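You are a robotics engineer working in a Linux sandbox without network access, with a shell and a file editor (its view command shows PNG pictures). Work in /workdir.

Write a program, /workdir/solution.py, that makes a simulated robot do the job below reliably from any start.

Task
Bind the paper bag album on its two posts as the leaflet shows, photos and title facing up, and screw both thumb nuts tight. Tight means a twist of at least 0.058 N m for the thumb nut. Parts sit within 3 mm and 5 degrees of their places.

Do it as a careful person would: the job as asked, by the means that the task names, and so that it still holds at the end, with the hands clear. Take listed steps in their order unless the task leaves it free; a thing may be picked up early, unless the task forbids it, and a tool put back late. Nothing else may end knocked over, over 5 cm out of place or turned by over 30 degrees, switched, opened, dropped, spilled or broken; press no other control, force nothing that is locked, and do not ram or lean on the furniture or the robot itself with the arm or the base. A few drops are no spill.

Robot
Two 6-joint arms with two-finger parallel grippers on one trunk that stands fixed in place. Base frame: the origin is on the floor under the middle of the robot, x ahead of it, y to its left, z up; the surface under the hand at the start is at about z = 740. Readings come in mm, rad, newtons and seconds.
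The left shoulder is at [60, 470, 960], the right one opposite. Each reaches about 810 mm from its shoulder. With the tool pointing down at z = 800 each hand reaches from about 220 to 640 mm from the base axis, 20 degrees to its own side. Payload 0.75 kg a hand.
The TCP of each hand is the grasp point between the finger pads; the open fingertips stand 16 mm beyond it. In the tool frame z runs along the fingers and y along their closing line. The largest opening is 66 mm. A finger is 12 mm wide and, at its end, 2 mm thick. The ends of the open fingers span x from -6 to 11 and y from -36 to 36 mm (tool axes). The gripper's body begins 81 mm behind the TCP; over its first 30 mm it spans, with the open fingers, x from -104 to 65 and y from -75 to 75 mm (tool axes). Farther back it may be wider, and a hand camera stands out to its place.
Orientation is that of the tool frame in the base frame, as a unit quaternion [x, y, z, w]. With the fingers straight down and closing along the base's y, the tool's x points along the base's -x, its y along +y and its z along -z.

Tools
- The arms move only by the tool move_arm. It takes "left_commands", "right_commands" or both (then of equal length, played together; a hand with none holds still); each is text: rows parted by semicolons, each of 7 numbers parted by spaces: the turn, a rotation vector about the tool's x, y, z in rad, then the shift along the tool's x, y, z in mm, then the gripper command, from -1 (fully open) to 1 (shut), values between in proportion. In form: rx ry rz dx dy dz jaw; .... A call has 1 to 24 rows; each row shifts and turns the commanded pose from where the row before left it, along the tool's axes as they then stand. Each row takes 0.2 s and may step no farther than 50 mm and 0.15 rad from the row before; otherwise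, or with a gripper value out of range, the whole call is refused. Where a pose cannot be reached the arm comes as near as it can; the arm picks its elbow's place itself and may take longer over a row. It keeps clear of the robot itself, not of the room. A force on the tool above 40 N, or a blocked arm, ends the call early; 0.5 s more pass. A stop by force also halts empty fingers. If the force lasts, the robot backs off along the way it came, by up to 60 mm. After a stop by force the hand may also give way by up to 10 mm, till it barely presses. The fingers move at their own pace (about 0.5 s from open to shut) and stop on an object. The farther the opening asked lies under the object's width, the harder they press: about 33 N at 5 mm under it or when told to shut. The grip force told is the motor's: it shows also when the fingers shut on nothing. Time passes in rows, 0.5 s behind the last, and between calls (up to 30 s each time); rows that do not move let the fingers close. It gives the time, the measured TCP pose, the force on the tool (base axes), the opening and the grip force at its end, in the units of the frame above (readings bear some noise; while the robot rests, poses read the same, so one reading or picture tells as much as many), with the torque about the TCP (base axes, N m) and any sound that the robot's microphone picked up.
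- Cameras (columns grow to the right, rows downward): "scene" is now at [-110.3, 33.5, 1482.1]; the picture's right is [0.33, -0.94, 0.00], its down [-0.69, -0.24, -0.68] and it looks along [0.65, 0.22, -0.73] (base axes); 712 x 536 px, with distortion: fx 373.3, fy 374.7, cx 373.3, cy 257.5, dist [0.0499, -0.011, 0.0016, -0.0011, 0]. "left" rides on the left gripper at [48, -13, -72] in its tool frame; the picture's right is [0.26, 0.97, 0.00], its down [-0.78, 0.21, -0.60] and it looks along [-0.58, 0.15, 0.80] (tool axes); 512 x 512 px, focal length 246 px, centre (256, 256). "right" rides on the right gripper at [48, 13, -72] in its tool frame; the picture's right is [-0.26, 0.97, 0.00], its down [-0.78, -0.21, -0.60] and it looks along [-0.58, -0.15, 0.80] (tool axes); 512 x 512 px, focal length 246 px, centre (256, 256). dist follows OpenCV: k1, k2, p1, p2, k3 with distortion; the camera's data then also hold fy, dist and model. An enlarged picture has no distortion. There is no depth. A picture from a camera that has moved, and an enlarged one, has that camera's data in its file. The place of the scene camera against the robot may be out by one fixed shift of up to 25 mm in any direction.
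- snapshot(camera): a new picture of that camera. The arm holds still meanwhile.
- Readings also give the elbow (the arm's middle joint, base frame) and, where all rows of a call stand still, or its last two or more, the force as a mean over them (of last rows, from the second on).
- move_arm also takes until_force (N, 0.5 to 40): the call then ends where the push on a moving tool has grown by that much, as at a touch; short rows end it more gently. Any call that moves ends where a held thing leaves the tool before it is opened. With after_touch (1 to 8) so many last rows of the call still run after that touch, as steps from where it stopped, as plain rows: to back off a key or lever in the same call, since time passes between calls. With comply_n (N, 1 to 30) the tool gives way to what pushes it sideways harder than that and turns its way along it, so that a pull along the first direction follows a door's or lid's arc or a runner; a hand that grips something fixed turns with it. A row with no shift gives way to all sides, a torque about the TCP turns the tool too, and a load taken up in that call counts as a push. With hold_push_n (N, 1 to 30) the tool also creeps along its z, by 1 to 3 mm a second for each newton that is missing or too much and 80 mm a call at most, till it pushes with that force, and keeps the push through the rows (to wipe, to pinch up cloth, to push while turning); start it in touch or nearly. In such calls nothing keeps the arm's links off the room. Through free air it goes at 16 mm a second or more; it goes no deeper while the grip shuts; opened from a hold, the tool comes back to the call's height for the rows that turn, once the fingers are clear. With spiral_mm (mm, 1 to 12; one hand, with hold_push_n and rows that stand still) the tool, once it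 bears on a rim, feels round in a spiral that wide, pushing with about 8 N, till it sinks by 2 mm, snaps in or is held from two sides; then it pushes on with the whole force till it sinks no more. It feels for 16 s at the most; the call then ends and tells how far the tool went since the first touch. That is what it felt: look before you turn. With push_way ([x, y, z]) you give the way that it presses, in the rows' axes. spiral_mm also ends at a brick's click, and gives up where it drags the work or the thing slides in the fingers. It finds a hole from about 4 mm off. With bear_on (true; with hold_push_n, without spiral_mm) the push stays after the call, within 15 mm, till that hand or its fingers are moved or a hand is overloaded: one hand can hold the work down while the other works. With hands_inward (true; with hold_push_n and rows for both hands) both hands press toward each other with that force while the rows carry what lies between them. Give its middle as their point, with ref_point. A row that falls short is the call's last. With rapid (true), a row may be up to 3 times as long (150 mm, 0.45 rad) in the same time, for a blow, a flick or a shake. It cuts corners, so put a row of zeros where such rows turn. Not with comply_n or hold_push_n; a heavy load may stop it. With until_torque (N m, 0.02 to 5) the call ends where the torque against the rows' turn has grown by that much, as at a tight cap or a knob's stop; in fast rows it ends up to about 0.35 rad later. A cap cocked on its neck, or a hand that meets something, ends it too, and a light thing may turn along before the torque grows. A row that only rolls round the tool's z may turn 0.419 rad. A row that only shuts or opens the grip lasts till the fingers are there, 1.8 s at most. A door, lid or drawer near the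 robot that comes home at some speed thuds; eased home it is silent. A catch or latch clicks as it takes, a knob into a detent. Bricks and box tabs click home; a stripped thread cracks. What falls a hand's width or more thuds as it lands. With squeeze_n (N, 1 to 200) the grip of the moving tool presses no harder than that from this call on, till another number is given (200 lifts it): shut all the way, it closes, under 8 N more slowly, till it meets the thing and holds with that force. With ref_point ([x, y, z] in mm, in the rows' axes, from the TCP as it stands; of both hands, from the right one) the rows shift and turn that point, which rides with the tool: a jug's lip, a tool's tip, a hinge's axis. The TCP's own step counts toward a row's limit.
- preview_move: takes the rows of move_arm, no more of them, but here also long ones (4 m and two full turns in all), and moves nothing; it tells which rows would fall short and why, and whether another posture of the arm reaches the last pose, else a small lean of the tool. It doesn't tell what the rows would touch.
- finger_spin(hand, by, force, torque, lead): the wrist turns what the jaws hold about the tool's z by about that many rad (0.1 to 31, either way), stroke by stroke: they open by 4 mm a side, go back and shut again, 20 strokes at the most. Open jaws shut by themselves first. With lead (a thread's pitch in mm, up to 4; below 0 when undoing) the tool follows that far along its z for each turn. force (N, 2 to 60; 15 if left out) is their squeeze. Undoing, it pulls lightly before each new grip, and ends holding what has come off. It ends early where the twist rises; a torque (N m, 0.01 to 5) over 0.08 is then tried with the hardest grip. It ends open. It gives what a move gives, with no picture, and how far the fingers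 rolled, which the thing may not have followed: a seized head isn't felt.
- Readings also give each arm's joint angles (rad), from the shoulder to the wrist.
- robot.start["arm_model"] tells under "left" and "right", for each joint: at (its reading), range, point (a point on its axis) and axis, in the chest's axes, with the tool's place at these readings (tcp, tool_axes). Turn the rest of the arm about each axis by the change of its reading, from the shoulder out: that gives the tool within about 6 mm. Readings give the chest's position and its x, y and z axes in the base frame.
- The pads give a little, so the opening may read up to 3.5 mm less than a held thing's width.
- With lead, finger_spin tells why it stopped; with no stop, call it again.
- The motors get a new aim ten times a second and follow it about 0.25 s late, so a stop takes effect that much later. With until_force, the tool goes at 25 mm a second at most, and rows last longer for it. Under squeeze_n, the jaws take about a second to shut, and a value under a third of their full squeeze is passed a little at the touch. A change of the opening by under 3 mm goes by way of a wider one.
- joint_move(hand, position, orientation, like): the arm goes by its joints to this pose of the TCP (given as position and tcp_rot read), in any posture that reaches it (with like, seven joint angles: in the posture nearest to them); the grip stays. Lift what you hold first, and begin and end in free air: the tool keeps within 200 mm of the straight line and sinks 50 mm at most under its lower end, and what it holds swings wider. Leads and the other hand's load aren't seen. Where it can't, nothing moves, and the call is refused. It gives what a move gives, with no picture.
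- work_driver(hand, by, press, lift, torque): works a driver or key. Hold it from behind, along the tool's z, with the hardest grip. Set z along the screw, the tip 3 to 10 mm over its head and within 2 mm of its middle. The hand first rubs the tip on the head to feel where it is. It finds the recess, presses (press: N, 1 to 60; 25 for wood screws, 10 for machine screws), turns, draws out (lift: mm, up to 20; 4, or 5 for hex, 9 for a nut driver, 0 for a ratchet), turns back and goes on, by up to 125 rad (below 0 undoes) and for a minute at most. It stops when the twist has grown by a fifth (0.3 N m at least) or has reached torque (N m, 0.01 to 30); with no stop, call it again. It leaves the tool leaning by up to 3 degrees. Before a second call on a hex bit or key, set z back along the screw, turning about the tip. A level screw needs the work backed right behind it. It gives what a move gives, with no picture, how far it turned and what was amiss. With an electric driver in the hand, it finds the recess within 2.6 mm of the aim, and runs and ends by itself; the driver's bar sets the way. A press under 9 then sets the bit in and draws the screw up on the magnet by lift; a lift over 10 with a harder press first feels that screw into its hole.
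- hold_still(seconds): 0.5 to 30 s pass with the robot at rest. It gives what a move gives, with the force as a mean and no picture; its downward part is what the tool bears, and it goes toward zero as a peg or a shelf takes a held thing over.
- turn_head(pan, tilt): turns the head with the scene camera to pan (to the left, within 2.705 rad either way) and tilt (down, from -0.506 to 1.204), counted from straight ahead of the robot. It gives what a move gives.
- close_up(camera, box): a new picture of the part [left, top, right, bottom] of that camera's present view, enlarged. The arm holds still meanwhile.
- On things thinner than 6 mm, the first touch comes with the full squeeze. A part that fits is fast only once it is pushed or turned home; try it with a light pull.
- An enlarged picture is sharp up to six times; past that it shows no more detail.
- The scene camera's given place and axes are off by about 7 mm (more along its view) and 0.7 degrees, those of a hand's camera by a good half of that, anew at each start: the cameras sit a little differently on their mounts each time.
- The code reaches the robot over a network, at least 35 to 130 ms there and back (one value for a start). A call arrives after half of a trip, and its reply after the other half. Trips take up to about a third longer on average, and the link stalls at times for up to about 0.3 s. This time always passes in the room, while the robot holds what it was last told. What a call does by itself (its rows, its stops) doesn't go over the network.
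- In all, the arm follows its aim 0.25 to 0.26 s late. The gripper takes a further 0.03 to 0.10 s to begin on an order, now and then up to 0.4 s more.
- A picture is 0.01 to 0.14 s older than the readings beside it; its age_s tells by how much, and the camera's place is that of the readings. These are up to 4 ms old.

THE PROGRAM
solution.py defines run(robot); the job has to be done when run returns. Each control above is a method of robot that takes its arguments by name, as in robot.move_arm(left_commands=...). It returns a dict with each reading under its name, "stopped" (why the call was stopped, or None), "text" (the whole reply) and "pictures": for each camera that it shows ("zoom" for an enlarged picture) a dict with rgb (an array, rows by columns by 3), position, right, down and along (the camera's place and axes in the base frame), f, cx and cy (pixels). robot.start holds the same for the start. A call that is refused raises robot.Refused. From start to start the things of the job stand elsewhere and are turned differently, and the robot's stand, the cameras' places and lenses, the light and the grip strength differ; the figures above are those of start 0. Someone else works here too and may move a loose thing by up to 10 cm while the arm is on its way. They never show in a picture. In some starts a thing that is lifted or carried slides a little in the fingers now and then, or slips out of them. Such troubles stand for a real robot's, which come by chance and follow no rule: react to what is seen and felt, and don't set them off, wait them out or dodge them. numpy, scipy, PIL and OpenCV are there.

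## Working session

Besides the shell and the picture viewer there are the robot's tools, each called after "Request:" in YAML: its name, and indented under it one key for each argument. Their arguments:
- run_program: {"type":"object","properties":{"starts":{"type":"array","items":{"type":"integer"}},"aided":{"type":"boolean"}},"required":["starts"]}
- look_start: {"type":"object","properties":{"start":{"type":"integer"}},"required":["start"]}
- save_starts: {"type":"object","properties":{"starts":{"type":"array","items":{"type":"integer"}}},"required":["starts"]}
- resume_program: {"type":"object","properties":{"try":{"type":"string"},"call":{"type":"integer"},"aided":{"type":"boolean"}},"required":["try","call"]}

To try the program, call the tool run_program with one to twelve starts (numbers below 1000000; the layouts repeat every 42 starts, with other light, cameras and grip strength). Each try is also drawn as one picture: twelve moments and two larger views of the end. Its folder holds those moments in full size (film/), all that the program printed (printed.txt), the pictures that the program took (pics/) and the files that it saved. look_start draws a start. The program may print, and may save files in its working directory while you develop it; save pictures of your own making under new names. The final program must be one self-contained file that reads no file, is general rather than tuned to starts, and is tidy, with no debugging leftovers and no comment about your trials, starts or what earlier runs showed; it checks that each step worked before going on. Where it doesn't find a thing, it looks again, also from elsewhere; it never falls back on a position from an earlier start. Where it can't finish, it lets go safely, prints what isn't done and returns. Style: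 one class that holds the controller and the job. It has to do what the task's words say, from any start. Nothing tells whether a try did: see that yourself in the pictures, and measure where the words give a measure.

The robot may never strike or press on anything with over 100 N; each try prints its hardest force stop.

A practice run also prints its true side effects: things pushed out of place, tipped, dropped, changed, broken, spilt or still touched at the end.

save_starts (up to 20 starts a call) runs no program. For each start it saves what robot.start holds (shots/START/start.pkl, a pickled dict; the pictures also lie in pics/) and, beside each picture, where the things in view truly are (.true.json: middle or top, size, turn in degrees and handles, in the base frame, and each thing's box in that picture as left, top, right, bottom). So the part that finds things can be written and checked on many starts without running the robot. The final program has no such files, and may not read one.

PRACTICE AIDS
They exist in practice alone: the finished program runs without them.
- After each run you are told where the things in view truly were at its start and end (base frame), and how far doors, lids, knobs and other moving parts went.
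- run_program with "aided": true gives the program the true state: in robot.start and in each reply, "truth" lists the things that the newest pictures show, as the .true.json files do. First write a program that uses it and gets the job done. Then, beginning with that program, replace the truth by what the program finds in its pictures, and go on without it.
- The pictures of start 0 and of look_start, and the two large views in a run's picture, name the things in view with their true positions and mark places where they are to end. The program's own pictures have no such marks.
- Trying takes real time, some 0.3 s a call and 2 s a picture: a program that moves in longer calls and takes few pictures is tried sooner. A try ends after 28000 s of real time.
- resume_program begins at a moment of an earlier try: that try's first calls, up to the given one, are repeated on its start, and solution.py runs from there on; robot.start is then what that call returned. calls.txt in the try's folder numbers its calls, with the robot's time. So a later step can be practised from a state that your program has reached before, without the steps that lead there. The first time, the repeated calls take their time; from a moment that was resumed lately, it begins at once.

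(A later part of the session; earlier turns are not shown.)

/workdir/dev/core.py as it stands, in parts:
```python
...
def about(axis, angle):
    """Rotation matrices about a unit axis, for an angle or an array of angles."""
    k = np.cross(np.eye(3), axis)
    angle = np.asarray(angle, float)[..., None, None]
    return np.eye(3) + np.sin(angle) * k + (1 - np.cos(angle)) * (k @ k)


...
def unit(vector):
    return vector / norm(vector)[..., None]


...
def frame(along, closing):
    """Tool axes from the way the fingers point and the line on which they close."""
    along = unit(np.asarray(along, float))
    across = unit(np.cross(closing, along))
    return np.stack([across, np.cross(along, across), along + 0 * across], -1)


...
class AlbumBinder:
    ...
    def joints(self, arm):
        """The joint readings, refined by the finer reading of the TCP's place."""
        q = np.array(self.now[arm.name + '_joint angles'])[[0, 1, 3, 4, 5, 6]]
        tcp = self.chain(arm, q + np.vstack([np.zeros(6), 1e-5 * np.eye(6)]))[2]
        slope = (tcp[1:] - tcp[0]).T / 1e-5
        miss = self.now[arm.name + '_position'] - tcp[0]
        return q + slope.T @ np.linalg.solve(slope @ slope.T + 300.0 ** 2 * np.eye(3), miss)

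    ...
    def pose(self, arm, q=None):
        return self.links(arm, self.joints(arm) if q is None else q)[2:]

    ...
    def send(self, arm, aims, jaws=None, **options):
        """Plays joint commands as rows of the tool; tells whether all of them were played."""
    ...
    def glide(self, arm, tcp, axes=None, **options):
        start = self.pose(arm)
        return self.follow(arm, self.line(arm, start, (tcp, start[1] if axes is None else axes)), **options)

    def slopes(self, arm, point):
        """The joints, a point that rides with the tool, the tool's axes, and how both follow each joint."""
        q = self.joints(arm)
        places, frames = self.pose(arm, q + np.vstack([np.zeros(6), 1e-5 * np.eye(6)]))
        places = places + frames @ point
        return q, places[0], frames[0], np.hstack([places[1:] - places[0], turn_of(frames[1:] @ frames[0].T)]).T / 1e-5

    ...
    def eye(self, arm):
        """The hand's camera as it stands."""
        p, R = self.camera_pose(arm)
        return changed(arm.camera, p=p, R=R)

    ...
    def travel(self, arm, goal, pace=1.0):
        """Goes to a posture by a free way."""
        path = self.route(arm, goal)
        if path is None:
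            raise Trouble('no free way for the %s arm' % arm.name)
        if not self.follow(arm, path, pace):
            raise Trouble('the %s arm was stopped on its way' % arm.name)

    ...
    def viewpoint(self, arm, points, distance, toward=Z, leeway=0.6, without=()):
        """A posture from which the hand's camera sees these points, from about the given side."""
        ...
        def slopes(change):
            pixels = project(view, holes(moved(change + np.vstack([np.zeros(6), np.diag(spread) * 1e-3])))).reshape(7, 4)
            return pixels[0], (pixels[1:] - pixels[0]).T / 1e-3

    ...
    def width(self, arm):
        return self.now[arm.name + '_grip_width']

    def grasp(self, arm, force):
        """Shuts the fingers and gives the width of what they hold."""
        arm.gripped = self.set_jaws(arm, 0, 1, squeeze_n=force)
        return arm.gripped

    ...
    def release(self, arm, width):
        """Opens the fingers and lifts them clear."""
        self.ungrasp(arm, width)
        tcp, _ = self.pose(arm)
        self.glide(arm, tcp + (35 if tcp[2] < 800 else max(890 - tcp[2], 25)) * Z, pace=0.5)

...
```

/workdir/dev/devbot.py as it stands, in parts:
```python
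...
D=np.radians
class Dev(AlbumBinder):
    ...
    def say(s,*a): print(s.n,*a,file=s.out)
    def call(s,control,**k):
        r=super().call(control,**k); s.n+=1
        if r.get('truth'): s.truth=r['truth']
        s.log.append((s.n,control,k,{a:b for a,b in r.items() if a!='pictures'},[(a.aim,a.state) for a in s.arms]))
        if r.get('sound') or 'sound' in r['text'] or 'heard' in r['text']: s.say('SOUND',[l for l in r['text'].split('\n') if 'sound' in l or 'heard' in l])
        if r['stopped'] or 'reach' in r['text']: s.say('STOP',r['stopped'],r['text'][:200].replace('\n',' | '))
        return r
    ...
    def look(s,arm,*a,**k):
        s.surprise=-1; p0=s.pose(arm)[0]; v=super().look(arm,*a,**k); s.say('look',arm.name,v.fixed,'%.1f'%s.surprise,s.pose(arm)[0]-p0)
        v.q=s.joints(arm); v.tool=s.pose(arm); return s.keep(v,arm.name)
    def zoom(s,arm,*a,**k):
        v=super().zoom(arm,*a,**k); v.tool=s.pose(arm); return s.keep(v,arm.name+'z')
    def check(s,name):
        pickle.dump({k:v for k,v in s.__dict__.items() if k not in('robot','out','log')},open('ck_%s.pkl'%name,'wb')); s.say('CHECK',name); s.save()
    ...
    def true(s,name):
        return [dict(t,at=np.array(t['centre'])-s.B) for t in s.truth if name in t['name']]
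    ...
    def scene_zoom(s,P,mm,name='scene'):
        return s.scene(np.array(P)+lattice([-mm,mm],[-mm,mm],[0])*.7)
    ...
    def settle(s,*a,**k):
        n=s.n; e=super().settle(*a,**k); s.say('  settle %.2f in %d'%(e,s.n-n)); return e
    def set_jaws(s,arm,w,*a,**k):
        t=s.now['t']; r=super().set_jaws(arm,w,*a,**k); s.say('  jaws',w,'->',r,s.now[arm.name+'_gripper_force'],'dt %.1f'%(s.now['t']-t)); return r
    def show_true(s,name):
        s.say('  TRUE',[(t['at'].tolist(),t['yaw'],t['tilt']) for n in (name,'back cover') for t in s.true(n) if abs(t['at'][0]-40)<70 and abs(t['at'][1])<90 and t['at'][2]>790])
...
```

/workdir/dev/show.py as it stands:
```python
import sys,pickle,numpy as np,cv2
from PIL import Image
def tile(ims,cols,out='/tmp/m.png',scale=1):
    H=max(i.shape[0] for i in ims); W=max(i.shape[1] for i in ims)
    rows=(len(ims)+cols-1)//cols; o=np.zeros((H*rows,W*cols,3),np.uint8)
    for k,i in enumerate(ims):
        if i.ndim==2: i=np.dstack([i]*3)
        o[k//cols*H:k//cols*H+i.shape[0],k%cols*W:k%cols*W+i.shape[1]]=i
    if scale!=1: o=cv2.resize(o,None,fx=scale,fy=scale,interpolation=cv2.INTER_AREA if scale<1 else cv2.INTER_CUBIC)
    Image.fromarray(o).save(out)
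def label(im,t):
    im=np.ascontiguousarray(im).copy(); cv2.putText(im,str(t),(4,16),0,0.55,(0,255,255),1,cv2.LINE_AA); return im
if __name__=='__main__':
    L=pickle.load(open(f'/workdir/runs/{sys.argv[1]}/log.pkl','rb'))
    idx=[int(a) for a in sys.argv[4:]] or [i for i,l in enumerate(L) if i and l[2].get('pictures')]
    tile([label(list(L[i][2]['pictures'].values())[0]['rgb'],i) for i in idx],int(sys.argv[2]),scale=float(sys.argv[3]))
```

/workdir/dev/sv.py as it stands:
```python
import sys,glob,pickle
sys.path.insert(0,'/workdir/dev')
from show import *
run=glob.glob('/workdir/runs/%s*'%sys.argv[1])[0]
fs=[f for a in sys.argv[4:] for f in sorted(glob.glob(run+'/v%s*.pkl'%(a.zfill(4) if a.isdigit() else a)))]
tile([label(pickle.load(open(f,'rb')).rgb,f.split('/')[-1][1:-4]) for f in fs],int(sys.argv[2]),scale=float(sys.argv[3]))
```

```bash
cd /workdir; grep -v -e jaws -e "settle .* in 0" runs/027_start1/out.txt | cut -c1-170 | head -110
```

```text
450 0.00036285266060945406 0.3488841120045139
453 look left True 2.6 [-0.59 -0.54 -0.66]
455   settle 0.35 in 1
457   settle 0.32 in 1
460 free T [0.1  0.16 0.02] F [2.0, -0.5, 2.6] w 29.4 0.0 roll 82.4 lag 0.0 [-0.52 -0.78 -2.64]
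461 GRIP 12 T [-0.09 -0.05 -0.01] F [-3.1, 2.1, 2.7] w 17.0 10.2 roll 82.4 lag 0.0 [-0.55 -0.76 -2.79]
462   step T [0.1  0.13 0.04] F [3.5, -1.2, 4.9] w 17.0 9.5 roll 77.6 lag 4.0 [-0.52 -0.84 -2.91]
463   step T [ 0.08  0.12 -0.01] F [2.3, -0.4, 4.8] w 17.0 9.9 roll 72.5 lag 2.0 [-0.61 -0.72 -2.9 ]
464   step T [-0.08 -0.15 -0.01] F [-4.7, 2.1, 2.7] w 17.0 10.9 roll 67.3 lag -1.0 [-0.69 -0.66 -2.88]
465   step T [0.12 0.12 0.03] F [2.3, -0.4, 4.5] w 17.0 11.1 roll 62.3 lag -2.0 [-0.64 -0.69 -3.  ]
467   TRUE [([75.0, 53.0, 848.0], 160.0, 0), ([40.0, 1.0, 826.0], -90.0, 0)]
469 GRIP 12 T [-0.14 -0.17  0.02] F [-9.4, 4.1, -0.3] w 17.6 10.3 roll 82.1 lag -5.0 [-0.64 -1.17 -2.96]
470   step T [0.03 0.07 0.01] F [-2.1, 1.5, 3.7] w 17.6 10.5 roll 77.4 lag 1.0 [-0.77 -1.08 -2.96]
471   step T [0.09 0.04 0.03] F [-1.4, 0.5, 2.7] w 17.6 10.1 roll 72.4 lag 1.0 [-0.87 -0.96 -3.02]
472   step T [-0.15 -0.2   0.08] F [-10.1, 4.5, -0.2] w 17.3 10.6 roll 67.4 lag 0.0 [-1.07 -0.88 -3.02]
473   step T [-0.15 -0.25  0.01] F [-8.4, 3.0, -0.2] w 17.0 10.6 roll 62.3 lag -2.0 [-1.19 -1.14 -3.19]
475   TRUE [([75.0, 53.0, 848.0], 148.0, 0), ([40.0, 1.0, 826.0], -90.0, 0)]
477 GRIP 12 T [0.08 0.06 0.04] F [-1.4, 1.4, 3.7] w 17.6 10.7 roll 82.2 lag -3.0 [-1.15 -2.28 -2.38]
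478   step T [0.05 0.27 0.05] F [0.1, -1.1, 7.3] w 17.6 11.1 roll 77.8 lag 8.0 [-1.05 -2.2  -2.57]
479   step T [ 0.01 -0.21  0.07] F [-8.4, 3.2, 2.3] w 17.6 10.7 roll 72.7 lag 6.0 [-1.34 -2.1  -2.66]
480   step T [ 0.12  0.16 -0.01] F [3.9, -2.2, 6.9] w 17.6 10.8 roll 67.6 lag 4.0 [-1.39 -2.05 -2.58]
481   step T [ 0.04 -0.1  -0.03] F [1.1, -1.5, 5.5] w 17.6 10.5 roll 62.8 lag 7.0 [-1.66 -1.66 -3.81]
483   TRUE [([75.0, 53.0, 848.0], 130.0, 0), ([40.0, 1.0, 826.0], -90.0, 0)]
485 GRIP 20 T [-0.06 -0.1  -0.05] F [-0.5, -2.2, 4.5] w 16.3 21.9 roll 82.3 lag -2.0 [-2.25 -5.16 -3.95]
486   step T [ 0.04 -0.16  0.06] F [-6.7, 2.0, 2.1] w 16.3 22.2 roll 77.8 lag 8.0 [-2.75 -5.1  -3.67]
487   step T [0.   0.05 0.13] F [-0.7, -2.5, 6.3] w 16.3 21.7 roll 72.8 lag 8.0 [-3.11 -4.73 -3.97]
488   step T [-0.01 -0.01  0.11] F [-0.5, -2.6, 6.8] w 16.3 21.3 roll 68.1 lag 13.0 [-3.29 -4.55 -4.06]
489   step T [ 0.   -0.05  0.1 ] F [-0.1, -1.3, 7.2] w 16.3 21.6 roll 63.0 lag 11.0 [-3.46 -4.36 -4.08]
491   TRUE [([75.0, 53.0, 848.0], 112.0, 0), ([40.0, 1.0, 826.0], -90.0, 0)]
493 GRIP 20 T [-0.08 -0.22 -0.02] F [-2.9, -0.6, 2.9] w 17.0 22.6 roll 82.0 lag -7.0 [-2.22 -4.96 -3.56]
494   step T [-0.2  -0.15  0.1 ] F [-3.4, 0.5, 2.8] w 17.0 22.0 roll 77.9 lag 10.0 [-2.53 -4.76 -3.64]
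495   step T [-0.03 -0.23  0.01] F [-6.6, 1.6, 0.5] w 17.0 22.2 roll 72.3 lag -1.0 [-3.06 -4.4  -3.65]
496   step T [-0.01  0.07  0.03] F [0.6, -2.0, 5.5] w 17.0 21.1 roll 67.6 lag 4.0 [-3.15 -4.18 -3.85]
497   step T [ 0.01 -0.07  0.07] F [-4.6, 0.4, 4.9] w 17.0 21.6 roll 62.8 lag 7.0 [-3.76 -4.2  -3.86]
499   TRUE [([75.0, 52.0, 848.0], 93.0, 0), ([40.0, 0.0, 826.0], -90.0, 0)]
501 GRIP 200 T [-0.12 -0.01  0.06] F [-4.9, 1.6, 0.9] w 16.6 22.6 roll 82.7 lag 5.0 [-1.51 -2.7  -3.55]
502   step T [-0.01 -0.14  0.19] F [-2.7, -0.1, 2.5] w 16.6 21.8 roll 78.3 lag 17.0 [-1.68 -2.73 -3.62]
503   step T [-0.07 -0.2   0.19] F [-4.5, 0.2, 2.8] w 17.0 22.1 roll 73.0 lag 11.0 [-2.19 -3.37 -3.42]
504   step T [-0.03 -0.05  0.14] F [-1.5, -1.2, 5.9] w 17.3 22.0 roll 68.2 lag 14.0 [-2.71 -3.8  -3.52]
505   step T [-0.06 -0.08  0.04] F [-2.0, 0.0, 6.2] w 17.0 22.5 roll 62.8 lag 7.0 [-3.5  -3.92 -3.87]
507   TRUE [([75.0, 53.0, 848.0], 86.0, 0), ([40.0, 0.0, 826.0], -90.0, 0)]
509 GRIP 200 T [-0.08 -0.01  0.  ] F [3.9, -4.0, 5.9] w 16.3 22.0 roll 82.5 lag 2.0 [-1.69 -4.1  -3.87]
510   step T [-0.17 -0.02  0.01] F [-1.4, -1.1, 3.6] w 16.3 22.0 roll 77.4 lag 1.0 [-2.11 -3.78 -3.78]
511   step T [-0.24 -0.23  0.06] F [-7.5, 1.9, 2.0] w 16.3 22.3 roll 72.8 lag 8.0 [-2.25 -3.61 -3.79]
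512   step T [ 0.05 -0.2   0.04] F [-2.6, -0.1, 3.8] w 16.3 22.0 roll 67.6 lag 4.0 [-2.69 -3.4  -3.83]
513   step T [0.12 0.23 0.05] F [5.9, -3.5, 9.5] w 16.3 22.1 roll 62.7 lag 5.0 [-2.51 -3.31 -4.34]
515   TRUE [([75.0, 53.0, 848.0], 67.0, 0), ([40.0, 0.0, 826.0], -90.0, 0)]
517 GRIP 200 T [ 0.04  0.24 -0.01] F [5.2, -2.7, 7.2] w 17.3 21.6 roll 82.0 lag -7.0 [-1.44 -2.82 -3.91]
518   step T [0.01 0.02 0.03] F [-2.7, 0.1, 4.2] w 17.3 21.6 roll 77.5 lag 3.0 [-1.47 -2.58 -3.83]
519   step T [ 0.05 -0.09  0.04] F [-2.2, 0.1, -0.2] w 17.0 21.7 roll 72.3 lag -1.0 [-1.75 -1.84 -3.83]
520   step T [ 0.05 -0.13 -0.01] F [-3.3, 1.3, -0.3] w 16.6 22.0 roll 67.3 lag -1.0 [-1.55 -1.4  -3.71]
521   step T [-0.02 -0.06  0.04] F [-3.5, 0.9, 2.3] w 16.3 21.5 roll 62.6 lag 4.0 [-1.6  -1.19 -3.77]
523   TRUE [([75.0, 52.0, 848.0], 60.0, 0), ([40.0, 0.0, 826.0], -90.0, 0)]
525 GRIP 200 T [-0.1  -0.32 -0.02] F [-2.9, 1.1, 1.9] w 17.3 22.0 roll 82.2 lag -3.0 [-1.32 -3.87 -3.64]
526   step T [0.11 0.04 0.  ] F [4.4, -2.5, 5.1] w 17.3 22.1 roll 77.6 lag 4.0 [-1.75 -3.7  -3.69]
527   step T [ 0.02 -0.15  0.02] F [-2.1, 0.9, 2.9] w 17.3 21.9 roll 72.4 lag 1.0 [-1.95 -3.6  -3.7 ]
528   step T [-0.01 -0.2   0.02] F [-8.0, 2.4, 0.7] w 17.3 21.7 roll 67.4 lag 0.0 [-2.06 -3.15 -3.55]
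529   step T [ 0.01 -0.1   0.  ] F [-2.5, -0.1, 2.1] w 17.3 21.7 roll 62.9 lag 9.0 [-2.36 -2.74 -3.64]
531   TRUE [([75.0, 53.0, 848.0], 41.0, 0), ([40.0, 0.0, 826.0], -90.0, 0)]
533 GRIP 200 T [-0.17 -0.28 -0.04] F [-7.7, 3.5, 0.5] w 16.3 22.4 roll 82.3 lag -2.0 [-1.74 -3.76 -3.47]
534   step T [ 0.02 -0.03  0.22] F [-2.3, -0.6, 1.3] w 16.3 22.0 roll 78.4 lag 18.0 [-1.82 -3.83 -3.45]
535   step T [-0.13 -0.17  0.18] F [-3.3, -0.1, 5.7] w 16.6 21.6 roll 73.4 lag 18.0 [-2.38 -4.14 -3.72]
536   step T [0.03 0.13 0.17] F [3.9, -3.6, 9.7] w 17.0 22.1 roll 68.4 lag 18.0 [-3.17 -4.58 -3.74]
537   step T [-0.03 -0.09  0.15] F [-1.8, -2.8, 9.2] w 16.6 21.3 roll 63.3 lag 16.0 [-3.84 -4.69 -3.87]
539   TRUE [([75.0, 53.0, 848.0], 41.0, 0), ([40.0, 1.0, 826.0], -90.0, 0)]
541 GRIP 200 T [-0.12 -0.19 -0.03] F [-11.0, 3.4, -0.2] w 16.3 22.0 roll 82.1 lag -5.0 [-2.39 -4.49 -3.62]
542   step T [-0.01 -0.28  0.05] F [-3.5, 0.1, 4.1] w 16.3 22.5 roll 77.6 lag 4.0 [-2.69 -4.09 -3.99]
543   step T [0.12 0.21 0.03] F [5.8, -4.0, 8.3] w 16.3 22.0 roll 72.8 lag 8.0 [-2.84 -3.9  -4.08]
544   step T [-0.05 -0.13  0.07] F [-1.2, -0.8, 6.0] w 16.3 22.2 roll 67.9 lag 9.0 [-3.01 -3.8  -4.01]
545   step T [-0.07 -0.07  0.05] F [-1.0, -0.7, 6.0] w 16.3 22.3 roll 63.0 lag 11.0 [-3.14 -3.52 -4.1 ]
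547   TRUE [([76.0, 52.0, 848.0], 21.0, 0), ([41.0, 0.0, 826.0], -90.0, 0)]
549 GRIP 200 T [-0.15 -0.32 -0.03] F [-7.8, 3.4, 0.7] w 17.3 22.0 roll 82.0 lag -7.0 [-1.87 -2.73 -3.52]
550   step T [0.06 0.02 0.04] F [-2.0, 0.3, 2.4] w 17.3 22.1 roll 77.5 lag 3.0 [-1.59 -2.12 -3.47]
551   step T [-0.08 -0.23  0.01] F [-7.7, 2.9, 0.6] w 16.6 22.4 roll 72.7 lag 6.0 [-1.41 -2.09 -3.5 ]
552   step T [-0.07 -0.27  0.07] F [-8.2, 3.2, 0.0] w 16.3 22.0 roll 67.7 lag 6.0 [-1.48 -1.96 -3.49]
553   step T [0.09 0.02 0.19] F [-2.3, -0.2, 1.4] w 16.3 22.0 roll 63.3 lag 16.0 [-1.64 -2.01 -3.48]
555   TRUE [([75.0, 52.0, 848.0], 21.0, 0), ([40.0, 0.0, 826.0], -90.0, 0)]
559   TRUE [([75.0, 53.0, 848.0], 21.0, 0), ([40.0, 1.0, 826.0], -90.0, 0)]
559 CHECK end
```

```bash
cd /workdir
cat > solution.py <<'E'
import sys,traceback; sys.path.insert(0,'/workdir/dev')
from devbot import *
def run(robot):
    b=Dev(robot,'/workdir/runs/027_start1/ck_end.pkl'); arm=b.left
    def rd(tag):
        b.say(tag,'Tz',b.now['left_ft_torque'][2],'F',b.now['left_ft_force'],'w',b.width(arm),'roll %.1f'%np.degrees(b.joints(arm)[5]-home[5]),'lag',(1000*(b.joints(arm)-arm.aim)[5]).round(),b.slopes(arm,held)[1]-mid)
    try:
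        held=np.array([2.5,0,11]); mid=np.r_[b.posts[1,:2],850.3]
        R=b.pose(arm)[1]; R=frame(-Z,R[:,1])
        q=None
        for side in ([0,-1,.25],[-.5,-1,.3],[-1,-.5,.3],[-1,0,.35]):
            q=b.viewpoint(b.right,[mid-[0,0,3]],150,unit(np.array(side,float)),0.25,('post0','post1','stack'))
            if q is not None: break
        if q is not None: b.travel(b.right,q); b.look(b.right); b.zoom(b.right,[mid-[0,0,8]],25)
        tcp=mid-R@held
        b.set_jaws(arm,32,1); b.glide(arm,tcp+25*Z,R); b.look(arm); b.glide(arm,tcp+16*Z,R,pace=.4); b.settle(arm,tcp+16*Z,R,np.zeros(3),1.0,(-3,3)); b.glide(arm,tcp,R,pace=.2)
        e=np.eye(6)[5]*arm.side*D(1)
        for k in range(26):
            b.settle(arm,mid,R,held,1.3,(-1.5,1.8),(.04,.04,.1)); home=arm.aim.copy()
            b.grasp(arm,200)
            for j in (1,2):
                b.send(arm,[home+(12*j-s)*e for s in (9,6,3,0)]); rd('  step')
            if q is not None and k%6==0: b.zoom(b.right,[mid-[0,0,8]],25)
            b.set_jaws(arm,32,1); b.call('snapshot',camera='scene'); b.show_true('nut')
            b.send(arm,[home]*2)
        b.release(arm,29); b.scene_zoom([30,0,830],90); b.show_true('nut')
        if q is not None: b.zoom(b.right,[mid-[0,0,8]],25)
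    except Trouble as e: b.say('TROUBLE',traceback.format_exc()[-600:]); b.scene_zoom([0,0,780],300); print(e)
    finally: b.check('end')
E
tail -2 runs/027_start1/calls.txt
```

```text
558 856.5 s move_arm
559 856.5 s close_up
```

Request:
resume_program:
  try: "027_start1"
  call: 559
  aided: true

```text
start 1: the program ran to its end; ended at 1057 s after 207 calls; force stops 0; side effects: none; picture: runs/028_start1/film.png
truly, at the start (base frame, mm): paper bag page middle [521.0, -55.0, 819.0], turned -180.0 degrees; spacer strip middle [451.0, 310.0, 760.0], turned -144.0 degrees; paper bag page middle [347.0, -55.0, 819.0], turned -180.0 degrees; spacer strip middle [354.0, 183.0, 760.0], turned -95.0 degrees; paper bag page middle [463.0, -55.0, 819.0], turned -180.0 degrees; spacer strip middle [338.0, 349.0, 760.0], turned 31.0 degrees; paper bag page middle [405.0, -55.0, 819.0], turned -180.0 degrees; spacer strip middle [409.0, 473.0, 760.0], turned -37.0 degrees; floral front cover middle [582.0, -55.0, 822.0], turned -25.0 degrees; thumb nut middle [395.0, 64.0, 765.0], turned 133.0 degrees; thumb nut middle [426.0, 137.0, 765.0], turned -111.0 degrees; post-bound back cover middle [505.0, 180.0, 826.0], turned -90.0 degrees; binding project board middle [465.0, 180.0, 774.0], turned -90.0 degrees
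truly, at the end (base frame, mm): paper bag page middle [505.0, 181.0, 810.0], turned -89.0 degrees; paper bag page middle [505.0, 181.0, 818.0], turned -89.0 degrees; paper bag page middle [504.0, 180.0, 826.0], turned -90.0 degrees; paper bag page middle [504.0, 181.0, 834.0], turned -90.0 degrees; floral front cover middle [504.0, 181.0, 840.0], turned -90.0 degrees; thumb nut middle [540.0, 233.0, 848.0], turned 19.0 degrees; thumb nut middle [426.0, 137.0, 765.0], turned -111.0 degrees; post-bound back cover middle [505.0, 181.0, 826.0], turned -90.0 degrees; binding project board middle [465.0, 180.0, 774.0], turned -90.0 degrees; album binding leaflet middle [797.0, 141.0, 873.0], turned -92.0 degrees
```

```bash
cd /workdir; grep -v -e jaws -e "settle " runs/028_start1/out.txt | cut -c1-130 | head -110; python3 dev/sv.py 028_start1 4 0.7 '*rightz'
```

```text
562 look right False 108.8 [-0.32  0.14 -0.26]
566 look left True 6.5 [0.06 0.03 0.45]
570   step Tz 0.0 F [-6.8, 3.3, 2.0] w 16.6 roll -11.6 lag 6.0 [-0.09 -0.61 -1.2 ]
571   step Tz 0.27 F [3.2, -1.2, 3.2] w 16.6 roll -22.8 lag 22.0 [-0.77 -0.73 -1.91]
574   TRUE [([75.0, 52.0, 848.0], 21.0, 0), ([40.0, 0.0, 826.0], -90.0, 0)]
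578   step Tz -0.03 F [3.2, -2.8, -3.9] w 16.6 roll -11.9 lag 2.0 [ 0.4  -1.28  4.52]
579   step Tz 0.26 F [7.4, -3.9, -2.4] w 16.6 roll -22.5 lag 26.0 [ 1.04 -0.75  4.52]
581   TRUE [([75.0, 52.0, 848.0], 20.0, 0), ([40.0, 0.0, 826.0], -90.0, 0)]
585   step Tz -0.01 F [2.0, -0.2, 3.3] w 16.6 roll -11.8 lag 4.0 [-0.97 -0.39 -0.76]
586   step Tz 0.24 F [2.1, -1.3, 5.7] w 16.6 roll -22.8 lag 21.0 [-1.19 -0.52 -1.55]
588   TRUE [([75.0, 53.0, 848.0], 21.0, 0), ([40.0, 1.0, 826.0], -90.0, 0)]
596   step Tz 0.02 F [-4.9, 1.9, 0.9] w 16.6 roll -11.6 lag 8.0 [0.13 0.35 0.21]
597   step Tz 0.3 F [-4.1, 1.5, 1.5] w 16.6 roll -22.6 lag 25.0 [ 0.14  0.36 -0.12]
599   TRUE [([75.0, 53.0, 848.0], 20.0, 0), ([40.0, 1.0, 826.0], -90.0, 0)]
602   step Tz 0.03 F [-1.6, 0.0, 1.9] w 16.6 roll -11.8 lag 4.0 [ 0.18  0.43 -1.14]
603   step Tz 0.29 F [-0.9, -0.2, 2.2] w 16.6 roll -22.7 lag 23.0 [-0.38  0.31 -1.1 ]
605   TRUE [([75.0, 53.0, 848.0], 20.0, 0), ([40.0, 1.0, 826.0], -90.0, 0)]
609   step Tz 0.0 F [-2.4, 1.3, 0.2] w 16.6 roll -11.8 lag 4.0 [-0.52 -0.73  1.86]
610   step Tz 0.28 F [0.8, 0.6, -0.5] w 16.6 roll -22.7 lag 23.0 [-0.3  -0.76  3.06]
612   TRUE [([75.0, 52.0, 848.0], 20.0, 0), ([40.0, 0.0, 826.0], -90.0, 0)]
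619   step Tz 0.05 F [-0.8, -0.1, 0.0] w 16.6 roll -11.6 lag 7.0 [-0.07  1.26  1.01]
620   step Tz 0.25 F [11.7, -5.4, 3.2] w 16.6 roll -22.8 lag 21.0 [0.53 1.11 0.76]
623   TRUE [([75.0, 53.0, 848.0], 20.0, 0), ([40.0, 1.0, 826.0], -90.0, 0)]
630   step Tz -0.04 F [10.6, -4.5, 6.0] w 16.6 roll -11.6 lag 7.0 [0.26 0.01 0.68]
631   step Tz 0.25 F [10.5, -4.0, 1.7] w 16.6 roll -22.7 lag 23.0 [-0.17  0.18  0.54]
633   TRUE [([75.0, 52.0, 848.0], 20.0, 0), ([40.0, 0.0, 826.0], -90.0, 0)]
636   step Tz 0.03 F [6.4, -2.0, -0.2] w 16.6 roll -11.6 lag 7.0 [-0.54  0.93 -0.31]
637   step Tz 0.31 F [8.5, -4.7, 0.6] w 16.6 roll -22.6 lag 25.0 [-0.52  0.75 -0.13]
639   TRUE [([75.0, 53.0, 848.0], 20.0, 0), ([40.0, 1.0, 826.0], -90.0, 0)]
642   step Tz 0.02 F [6.6, -2.3, 0.0] w 16.6 roll -11.8 lag 4.0 [-1.01  0.73 -0.33]
643   step Tz 0.29 F [9.3, -3.8, 0.4] w 16.6 roll -22.8 lag 21.0 [-1.09  0.53 -0.18]
645   TRUE [([75.0, 53.0, 848.0], 20.0, 0), ([40.0, 1.0, 826.0], -90.0, 0)]
648   step Tz 0.06 F [2.4, -1.0, -0.1] w 16.6 roll -11.4 lag 11.0 [-0.94  0.58  0.53]
649   step Tz 0.27 F [9.8, -4.8, 0.3] w 16.6 roll -22.8 lag 21.0 [-1.02  0.46  0.64]
651   TRUE [([75.0, 53.0, 848.0], 20.0, 0), ([40.0, 1.0, 826.0], -90.0, 0)]
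657   step Tz 0.03 F [-6.8, 2.9, 0.0] w 16.6 roll -11.8 lag 3.0 [-0.61  0.18 -0.16]
658   step Tz 0.29 F [-0.9, -0.3, -0.1] w 16.6 roll -22.6 lag 25.0 [-0.21  0.68  0.24]
660   TRUE [([75.0, 53.0, 848.0], 20.0, 0), ([40.0, 1.0, 826.0], -90.0, 0)]
665   step Tz 0.03 F [-2.1, 0.8, -0.3] w 16.6 roll -11.7 lag 6.0 [-0.36  0.94 -0.94]
666   step Tz 0.31 F [-3.3, 1.8, 0.4] w 16.6 roll -22.8 lag 21.0 [-0.64  0.62  0.14]
669   TRUE [([75.0, 53.0, 848.0], 20.0, 0), ([40.0, 1.0, 826.0], -90.0, 0)]
672   step Tz 0.03 F [-1.9, 1.3, 0.4] w 16.6 roll -11.8 lag 4.0 [0.42 0.65 1.38]
673   step Tz 0.27 F [4.4, -2.1, 0.0] w 16.6 roll -22.7 lag 23.0 [-0.12  0.46  1.46]
675   TRUE [([75.0, 53.0, 848.0], 20.0, 0), ([40.0, 1.0, 826.0], -90.0, 0)]
678   step Tz 0.01 F [-3.3, 0.7, -0.7] w 16.6 roll -11.8 lag 3.0 [0.53 1.21 1.6 ]
679   step Tz 0.25 F [-0.5, -1.2, 0.2] w 16.6 roll -22.8 lag 20.0 [0.39 1.04 1.32]
681   TRUE [([75.0, 53.0, 848.0], 20.0, 0), ([40.0, 1.0, 826.0], -90.0, 0)]
685   step Tz 0.06 F [0.1, 1.0, 2.7] w 16.6 roll -11.4 lag 11.0 [-1.95 -1.45 -1.02]
686   step Tz 0.25 F [-6.5, 2.5, 0.7] w 16.3 roll -22.7 lag 23.0 [-2.67 -1.89 -1.17]
688   TRUE [([75.0, 53.0, 848.0], 20.0, 0), ([40.0, 1.0, 826.0], -90.0, 0)]
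693   step Tz 0.03 F [-3.7, 2.3, -0.6] w 16.6 roll -11.8 lag 4.0 [-1.4  -0.2  -0.91]
694   step Tz 0.26 F [-4.7, 2.7, -1.0] w 16.6 roll -22.5 lag 26.0 [-1.6  -0.42 -0.04]
696   TRUE [([75.0, 53.0, 848.0], 20.0, 0), ([40.0, 1.0, 826.0], -90.0, 0)]
700   step Tz 0.05 F [-3.4, 1.8, 0.0] w 16.6 roll -11.8 lag 4.0 [-0.79  0.3   0.22]
701   step Tz 0.28 F [-5.9, 2.8, -0.1] w 16.6 roll -22.8 lag 21.0 [-0.3   0.59  1.57]
703   TRUE [([75.0, 53.0, 848.0], 19.0, 0), ([40.0, 1.0, 826.0], -90.0, 0)]
706   step Tz 0.02 F [6.8, -3.1, 1.8] w 16.6 roll -11.9 lag 2.0 [0.49 0.68 1.3 ]
707   step Tz 0.3 F [-3.9, 0.8, 0.4] w 16.6 roll -22.8 lag 21.0 [0.14 0.25 1.41]
710   TRUE [([75.0, 53.0, 848.0], 19.0, 0), ([40.0, 1.0, 826.0], -90.0, 0)]
713   step Tz 0.03 F [-3.3, 1.9, 0.0] w 16.6 roll -11.6 lag 7.0 [0.16 1.39 1.24]
714   step Tz 0.23 F [5.1, -2.6, -0.7] w 16.6 roll -22.5 lag 25.0 [0.22 1.14 1.65]
716   TRUE [([75.0, 53.0, 848.0], 19.0, 0), ([40.0, 1.0, 826.0], -90.0, 0)]
720   step Tz 0.04 F [-6.5, 3.6, -0.2] w 16.6 roll -11.5 lag 8.0 [-1.41 -0.45  1.91]
721   step Tz 0.24 F [-3.2, 0.7, 0.6] w 16.6 roll -22.7 lag 22.0 [-1.21 -0.76  2.23]
723   TRUE [([75.0, 52.0, 848.0], 19.0, 0), ([40.0, 0.0, 826.0], -90.0, 0)]
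727   step Tz 0.02 F [-3.2, 0.8, 2.6] w 16.6 roll -11.5 lag 8.0 [0.32 1.08 0.58]
728   step Tz 0.26 F [-4.9, 2.0, -0.1] w 16.6 roll -22.7 lag 23.0 [0.07 0.93 0.46]
730   TRUE [([75.0, 53.0, 848.0], 19.0, 0), ([40.0, 1.0, 826.0], -90.0, 0)]
734   step Tz 0.04 F [0.2, -0.1, -0.1] w 16.6 roll -11.7 lag 6.0 [-0.55 -1.39  1.  ]
735   step Tz 0.24 F [6.1, -3.0, 0.6] w 16.6 roll -22.7 lag 23.0 [-0.33 -1.34  0.94]
737   TRUE [([76.0, 52.0, 848.0], 19.0, 0), ([40.0, 0.0, 826.0], -90.0, 0)]
742   step Tz 0.02 F [0.6, -0.1, -0.1] w 16.6 roll -11.4 lag 10.0 [0.58 0.44 2.1 ]
743   step Tz 0.28 F [-2.3, 1.1, 1.0] w 16.6 roll -22.4 lag 27.0 [1.21 0.44 2.03]
745   TRUE [([75.0, 52.0, 848.0], 19.0, 0), ([40.0, 0.0, 826.0], -90.0, 0)]
748   step Tz 0.04 F [0.0, -0.7, -0.4] w 16.6 roll -11.7 lag 6.0 [0.44 0.42 1.61]
749   step Tz 0.26 F [5.7, -3.5, -0.3] w 16.6 roll -22.8 lag 21.0 [0.43 0.38 1.88]
752   TRUE [([75.0, 52.0, 848.0], 19.0, 0), ([40.0, 0.0, 826.0], -90.0, 0)]
758   step Tz 0.01 F [-1.8, 1.3, 2.6] w 16.6 roll -11.5 lag 9.0 [0.47 1.21 0.11]
759   step Tz 0.29 F [-2.5, 1.1, 3.9] w 16.6 roll -22.5 lag 26.0 [ 0.61  1.03 -0.47]
761   TRUE [([75.0, 53.0, 848.0], 19.0, 0), ([40.0, 1.0, 826.0], -90.0, 0)]
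765   TRUE [([75.0, 53.0, 848.0], 19.0, 0), ([40.0, 1.0, 826.0], -90.0, 0)]
766 CHECK end
```

View /tmp/m.png

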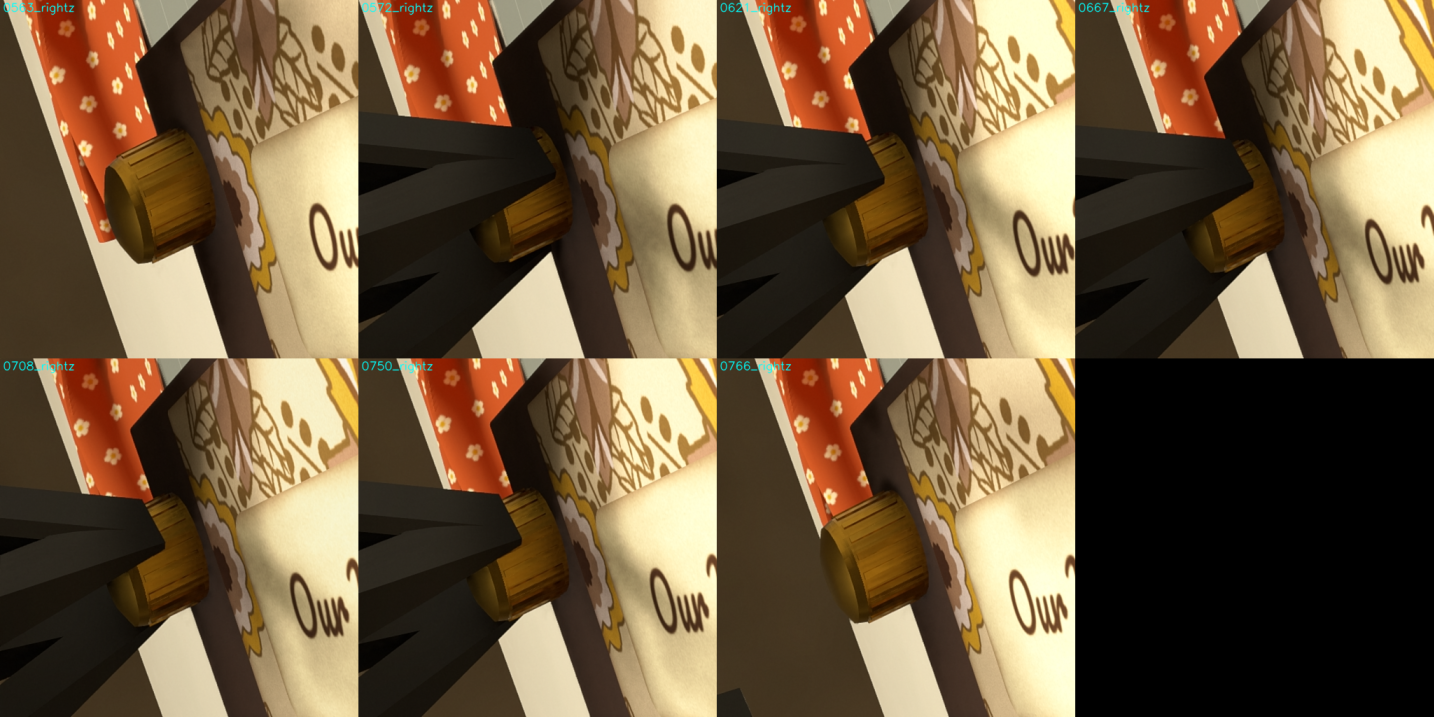

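```bash
cd /workdir
cat > solution.py <<'E'
import sys,traceback; sys.path.insert(0,'/workdir/dev')
from devbot import *
def run(robot):
    b=Dev(robot,'/workdir/runs/027_start1/ck_end.pkl'); arm=b.left
    def rd(tag):
        b.say(tag,'Tz',b.now['left_ft_torque'][2],'w',b.width(arm),'roll %.1f'%np.degrees(b.joints(arm)[5]-home[5]),'lag',(1000*(b.joints(arm)-arm.aim)[5]).round(),b.slopes(arm,held)[1]-mid)
    def tr():
        b.call('snapshot',camera='scene'); b.show_true('nut'); b.say([t['foot_top_z'] for n in ('nut','front cover') for t in b.true(n)])
    try:
        held=np.array([2.5,0,11]); mid=np.r_[b.posts[1,:2],850.3]
        R=b.pose(arm)[1]; R=about(Z,-D(20))@frame(-Z,R[:,1])
        tcp=mid-R@held
        b.set_jaws(arm,32,1); b.glide(arm,tcp+25*Z,R); b.look(arm); b.glide(arm,tcp+16*Z,R,pace=.4); b.settle(arm,tcp+16*Z,R,np.zeros(3),1.0,(-3,3)); b.glide(arm,tcp,R,pace=.2)
        e=np.eye(6)[5]*arm.side*D(1)
        b.settle(arm,mid,R,held,1.0,(-1.5,1.8),(.04,.04,.1)); home=arm.aim.copy()
        b.grasp(arm,200); rd('grip'); tr()
        for a in list(range(-2,-31,-2))+list(range(-28,9,2)):
            b.send(arm,[home+a*e]); rd('  step %d'%a)
            if a in(-10,-30,0,8): tr()
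        b.set_jaws(arm,32,1); tr(); b.send(arm,[home]*2)
        mid=mid-4.5*Z
        for k in range(8):
            b.settle(arm,mid,R,held,1.3,(-2,0.3),(.04,.04,.1),3); home=arm.aim.copy()
            b.grasp(arm,200)
            for j in (1,2):
                b.send(arm,[home+(12*j-s)*e for s in (9,6,3,0)]); rd('  pstep %s'%b.now['left_ft_force'])
            b.set_jaws(arm,32,1); tr()
            b.send(arm,[home]*2)
        b.release(arm,29); tr()
    except Trouble as e: b.say('TROUBLE',traceback.format_exc()[-600:]); b.scene_zoom([0,0,780],300); print(e)
    finally: b.check('end')
E
```

```text
(no output)
```

Request:
resume_program:
  try: "027_start1"
  call: 559
  aided: true

```text
start 1: the program ran to its end; ended at 954 s after 115 calls; force stops 0; side effects: none; picture: runs/029_start1/film.png
truly, at the start (base frame, mm): paper bag page middle [521.0, -55.0, 819.0], turned -180.0 degrees; spacer strip middle [451.0, 310.0, 760.0], turned -144.0 degrees; paper bag page middle [347.0, -55.0, 819.0], turned -180.0 degrees; spacer strip middle [354.0, 183.0, 760.0], turned -95.0 degrees; paper bag page middle [463.0, -55.0, 819.0], turned -180.0 degrees; spacer strip middle [338.0, 349.0, 760.0], turned 31.0 degrees; paper bag page middle [405.0, -55.0, 819.0], turned -180.0 degrees; spacer strip middle [409.0, 473.0, 760.0], turned -37.0 degrees; floral front cover middle [582.0, -55.0, 822.0], turned -25.0 degrees; thumb nut middle [395.0, 64.0, 765.0], turned 133.0 degrees; thumb nut middle [426.0, 137.0, 765.0], turned -111.0 degrees; post-bound back cover middle [505.0, 180.0, 826.0], turned -90.0 degrees; binding project board middle [465.0, 180.0, 774.0], turned -90.0 degrees
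truly, at the end (base frame, mm): paper bag page middle [505.0, 180.0, 810.0], turned -90.0 degrees; spacer strip middle [506.0, 232.0, 836.0], turned -90.0 degrees; paper bag page middle [506.0, 180.0, 818.0], turned -90.0 degrees; spacer strip middle [505.0, 232.0, 812.0], turned 90.0 degrees; paper bag page middle [505.0, 180.0, 826.0], turned -91.0 degrees; spacer strip middle [505.0, 232.0, 820.0], turned -90.0 degrees; paper bag page middle [505.0, 180.0, 834.0], turned -90.0 degrees; spacer strip middle [506.0, 233.0, 828.0], turned 91.0 degrees; floral front cover middle [505.0, 180.0, 840.0], turned -90.0 degrees; thumb nut middle [541.0, 232.0, 848.0], turned -126.0 degrees; thumb nut middle [426.0, 137.0, 765.0], turned -111.0 degrees; post-bound back cover middle [505.0, 180.0, 826.0], turned -90.0 degrees; binding project board middle [465.0, 180.0, 774.0], turned -90.0 degrees; album binding leaflet middle [797.0, 141.0, 873.0], turned -92.0 degrees
```

```bash
cd /workdir; grep -v -e jaws -e "settle " runs/029_start1/out.txt | cut -c1-130 | head -110
```

```text
562 look left True 1.0 [0.14 0.15 0.4 ]
566 grip Tz 0.05 w 16.3 roll -0.2 lag -4.0 [ 0.16 -0.84 -0.89]
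567   TRUE [([76.0, 52.0, 848.0], 21.0, 0), ([40.0, 0.0, 826.0], -90.0, 0)]
567 [[841.0, 855.0], [758.0, 771.0], [838.0, 842.0]]
568   step -2 Tz -0.11 w 16.3 roll 1.4 lag -11.0 [ 0.22 -0.82 -1.09]
569   step -4 Tz -0.15 w 16.3 roll 3.0 lag -17.0 [ 0.31 -0.71 -1.17]
570   step -6 Tz -0.22 w 16.3 roll 5.2 lag -15.0 [ 0.54 -0.86 -1.37]
571   step -8 Tz -0.24 w 16.6 roll 6.8 lag -22.0 [ 0.44 -0.56 -1.33]
572   step -10 Tz -0.24 w 16.6 roll 8.8 lag -21.0 [ 0.2  -0.62 -1.22]
573   TRUE [([76.0, 52.0, 848.0], 21.0, 0), ([41.0, 0.0, 826.0], -90.0, 0)]
573 [[842.0, 855.0], [758.0, 771.0], [838.0, 842.0]]
574   step -12 Tz -0.2 w 16.6 roll 11.2 lag -14.0 [ 0.27 -0.53 -1.39]
575   step -14 Tz -0.23 w 17.0 roll 13.1 lag -16.0 [ 0.52 -0.52 -1.54]
576   step -16 Tz -0.23 w 17.0 roll 14.8 lag -20.0 [ 0.22 -0.65 -1.51]
577   step -18 Tz -0.18 w 17.3 roll 17.0 lag -18.0 [-0.03 -0.59 -1.89]
578   step -20 Tz -0.17 w 17.3 roll 19.1 lag -15.0 [-0.06 -0.85 -1.97]
579   step -22 Tz -0.18 w 17.3 roll 21.1 lag -15.0 [-0.02 -0.78 -2.06]
580   step -24 Tz -0.16 w 17.3 roll 23.0 lag -18.0 [-0.16 -0.96 -1.91]
581   step -26 Tz -0.14 w 17.3 roll 25.4 lag -11.0 [-0.13 -1.01 -2.01]
582   step -28 Tz -0.14 w 17.3 roll 27.7 lag -6.0 [-0.2  -1.03 -2.12]
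583   step -30 Tz -0.11 w 17.3 roll 29.3 lag -12.0 [-0.14 -1.06 -2.12]
584   TRUE [([76.0, 52.0, 848.0], 22.0, 0), ([41.0, 0.0, 826.0], -90.0, 0)]
584 [[842.0, 855.0], [758.0, 771.0], [838.0, 842.0]]
585   step -28 Tz 0.13 w 17.3 roll 28.6 lag 10.0 [-0.09 -1.09 -2.43]
586   step -26 Tz 0.15 w 17.3 roll 26.6 lag 11.0 [-0.29 -1.32 -2.48]
587   step -24 Tz 0.12 w 17.3 roll 24.8 lag 13.0 [-0.12 -1.45 -2.54]
588   step -22 Tz 0.11 w 17.3 roll 23.0 lag 17.0 [-0.02 -1.43 -2.67]
589   step -20 Tz 0.06 w 17.3 roll 20.7 lag 12.0 [-0.12 -1.34 -2.95]
590   step -18 Tz 0.1 w 17.3 roll 18.7 lag 13.0 [-0.25 -1.47 -2.94]
591   step -16 Tz 0.07 w 17.3 roll 16.8 lag 15.0 [-0.3  -1.31 -3.02]
592   step -14 Tz 0.02 w 17.0 roll 14.4 lag 7.0 [-1.33 -1.34 -2.83]
593   step -12 Tz 0.05 w 17.0 roll 12.6 lag 10.0 [-1.11 -1.44 -2.86]
594   step -10 Tz -0.04 w 16.6 roll 10.4 lag 7.0 [-0.83 -1.48 -3.35]
595   TRUE [([75.0, 52.0, 848.0], 22.0, 0), ([40.0, 0.0, 826.0], -90.0, 0)]
595 [[841.0, 855.0], [758.0, 771.0], [838.0, 842.0]]
596   step -8 Tz -0.03 w 16.6 roll 8.5 lag 8.0 [-1.02 -1.36 -3.44]
597   step -6 Tz 0.1 w 16.6 roll 6.8 lag 13.0 [-1.04 -1.29 -3.51]
598   step -4 Tz 0.17 w 16.3 roll 4.9 lag 15.0 [-0.92 -1.32 -3.45]
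599   step -2 Tz 0.24 w 16.3 roll 3.3 lag 22.0 [-0.91 -1.26 -3.44]
600   step 0 Tz 0.25 w 16.3 roll 1.1 lag 20.0 [-0.8  -1.35 -3.56]
601   TRUE [([75.0, 52.0, 848.0], 22.0, 0), ([40.0, 0.0, 826.0], -90.0, 0)]
601 [[842.0, 855.0], [758.0, 771.0], [838.0, 842.0]]
602   step 2 Tz 0.28 w 16.6 roll -0.5 lag 26.0 [-0.79 -1.29 -3.55]
603   step 4 Tz 0.26 w 16.6 roll -2.5 lag 27.0 [-0.84 -1.22 -3.55]
604   step 6 Tz 0.23 w 16.6 roll -4.4 lag 29.0 [-0.89 -1.15 -3.55]
605   step 8 Tz 0.25 w 17.0 roll -6.4 lag 28.0 [-0.97 -1.15 -3.62]
606   TRUE [([75.0, 52.0, 848.0], 21.0, 0), ([40.0, 0.0, 826.0], -90.0, 0)]
606 [[842.0, 855.0], [758.0, 771.0], [838.0, 842.0]]
608   TRUE [([75.0, 52.0, 848.0], 21.0, 0), ([40.0, 0.0, 826.0], -90.0, 0)]
608 [[842.0, 855.0], [758.0, 771.0], [838.0, 842.0]]
613   pstep [4.2, -2.9, 0.1] Tz 0.09 w 16.6 roll -11.3 lag 12.0 [-0.53  0.66  0.93]
614   pstep [1.9, -1.9, -0.2] Tz 0.07 w 16.3 roll -23.4 lag 10.0 [-0.29  0.6   1.35]
616   TRUE [([75.0, 53.0, 848.0], -2.0, 0), ([40.0, 1.0, 826.0], -90.0, 0)]
616 [[841.0, 855.0], [758.0, 771.0], [838.0, 842.0]]
622   pstep [-1.4, 0.6, -0.6] Tz 0.11 w 17.3 roll -11.4 lag 11.0 [-0.21  0.32  0.55]
623   pstep [4.0, -1.7, -0.6] Tz 0.07 w 17.3 roll -23.1 lag 16.0 [-0.48  0.37  1.66]
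625   TRUE [([75.0, 52.0, 848.0], -25.0, 0), ([40.0, 0.0, 826.0], -90.0, 0)]
625 [[842.0, 855.0], [758.0, 771.0], [838.0, 842.0]]
628   pstep [0.3, -0.9, 0.1] Tz 0.06 w 16.6 roll -11.7 lag 6.0 [-1.14 -0.28  0.07]
629   pstep [-1.4, -0.6, 0.8] Tz 0.06 w 16.6 roll -23.8 lag 3.0 [-1.99 -0.12  0.76]
631   TRUE [([75.0, 53.0, 848.0], -45.0, 0), ([40.0, 1.0, 826.0], -90.0, 0)]
631 [[842.0, 855.0], [758.0, 771.0], [838.0, 842.0]]
636   pstep [1.5, -0.3, 0.5] Tz 0.08 w 17.3 roll -11.6 lag 7.0 [-0.54 -0.3   0.04]
637   pstep [5.6, -1.6, 0.1] Tz 0.07 w 17.3 roll -23.3 lag 12.0 [-0.78  0.28  0.36]
639   TRUE [([75.0, 53.0, 848.0], -70.0, 0), ([40.0, 1.0, 826.0], -90.0, 0)]
639 [[841.0, 855.0], [758.0, 771.0], [838.0, 842.0]]
644   pstep [-2.6, 1.5, 0.4] Tz 0.07 w 16.3 roll -11.4 lag 11.0 [-0.16  0.66  0.27]
645   pstep [3.8, -2.3, -0.5] Tz 0.1 w 16.3 roll -23.4 lag 10.0 [-0.08  0.92  0.44]
647   TRUE [([75.0, 53.0, 848.0], -95.0, 0), ([40.0, 1.0, 826.0], -90.0, 0)]
647 [[841.0, 855.0], [758.0, 771.0], [838.0, 842.0]]
653   pstep [9.5, -4.1, 3.2] Tz 0.05 w 17.3 roll -11.4 lag 10.0 [-0.79 -0.2   0.07]
654   pstep [8.3, -4.2, 1.3] Tz 0.05 w 17.3 roll -23.5 lag 9.0 [-0.87  0.4   0.15]
656   TRUE [([75.0, 53.0, 848.0], -121.0, 0), ([40.0, 1.0, 826.0], -90.0, 0)]
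656 [[841.0, 855.0], [758.0, 771.0], [838.0, 842.0]]
660   pstep [-11.1, 4.1, 0.7] Tz 0.26 w 16.3 roll -11.0 lag 18.0 [ 0.61 -0.63  0.02]
661   pstep [-6.8, 2.2, -0.7] Tz 0.23 w 17.3 roll -23.0 lag 17.0 [ 0.98 -0.41  0.35]
663   TRUE [([75.0, 53.0, 848.0], -125.0, 0), ([40.0, 1.0, 826.0], -90.0, 0)]
663 [[841.0, 855.0], [758.0, 771.0], [838.0, 842.0]]
667   pstep [4.6, -2.5, 0.2] Tz 0.28 w 16.3 roll -11.0 lag 18.0 [-2.59 -1.27  0.61]
668   pstep [-0.5, -1.6, -0.2] Tz 0.29 w 17.3 roll -22.7 lag 23.0 [-4.   -2.25  1.01]
670   TRUE [([76.0, 52.0, 848.0], -126.0, 0), ([40.0, 0.0, 826.0], -90.0, 0)]
670 [[841.0, 855.0], [758.0, 771.0], [838.0, 842.0]]
674   TRUE [([76.0, 52.0, 848.0], -126.0, 0), ([40.0, 0.0, 826.0], -90.0, 0)]
674 [[841.0, 855.0], [758.0, 771.0], [838.0, 842.0]]
674 CHECK end
```

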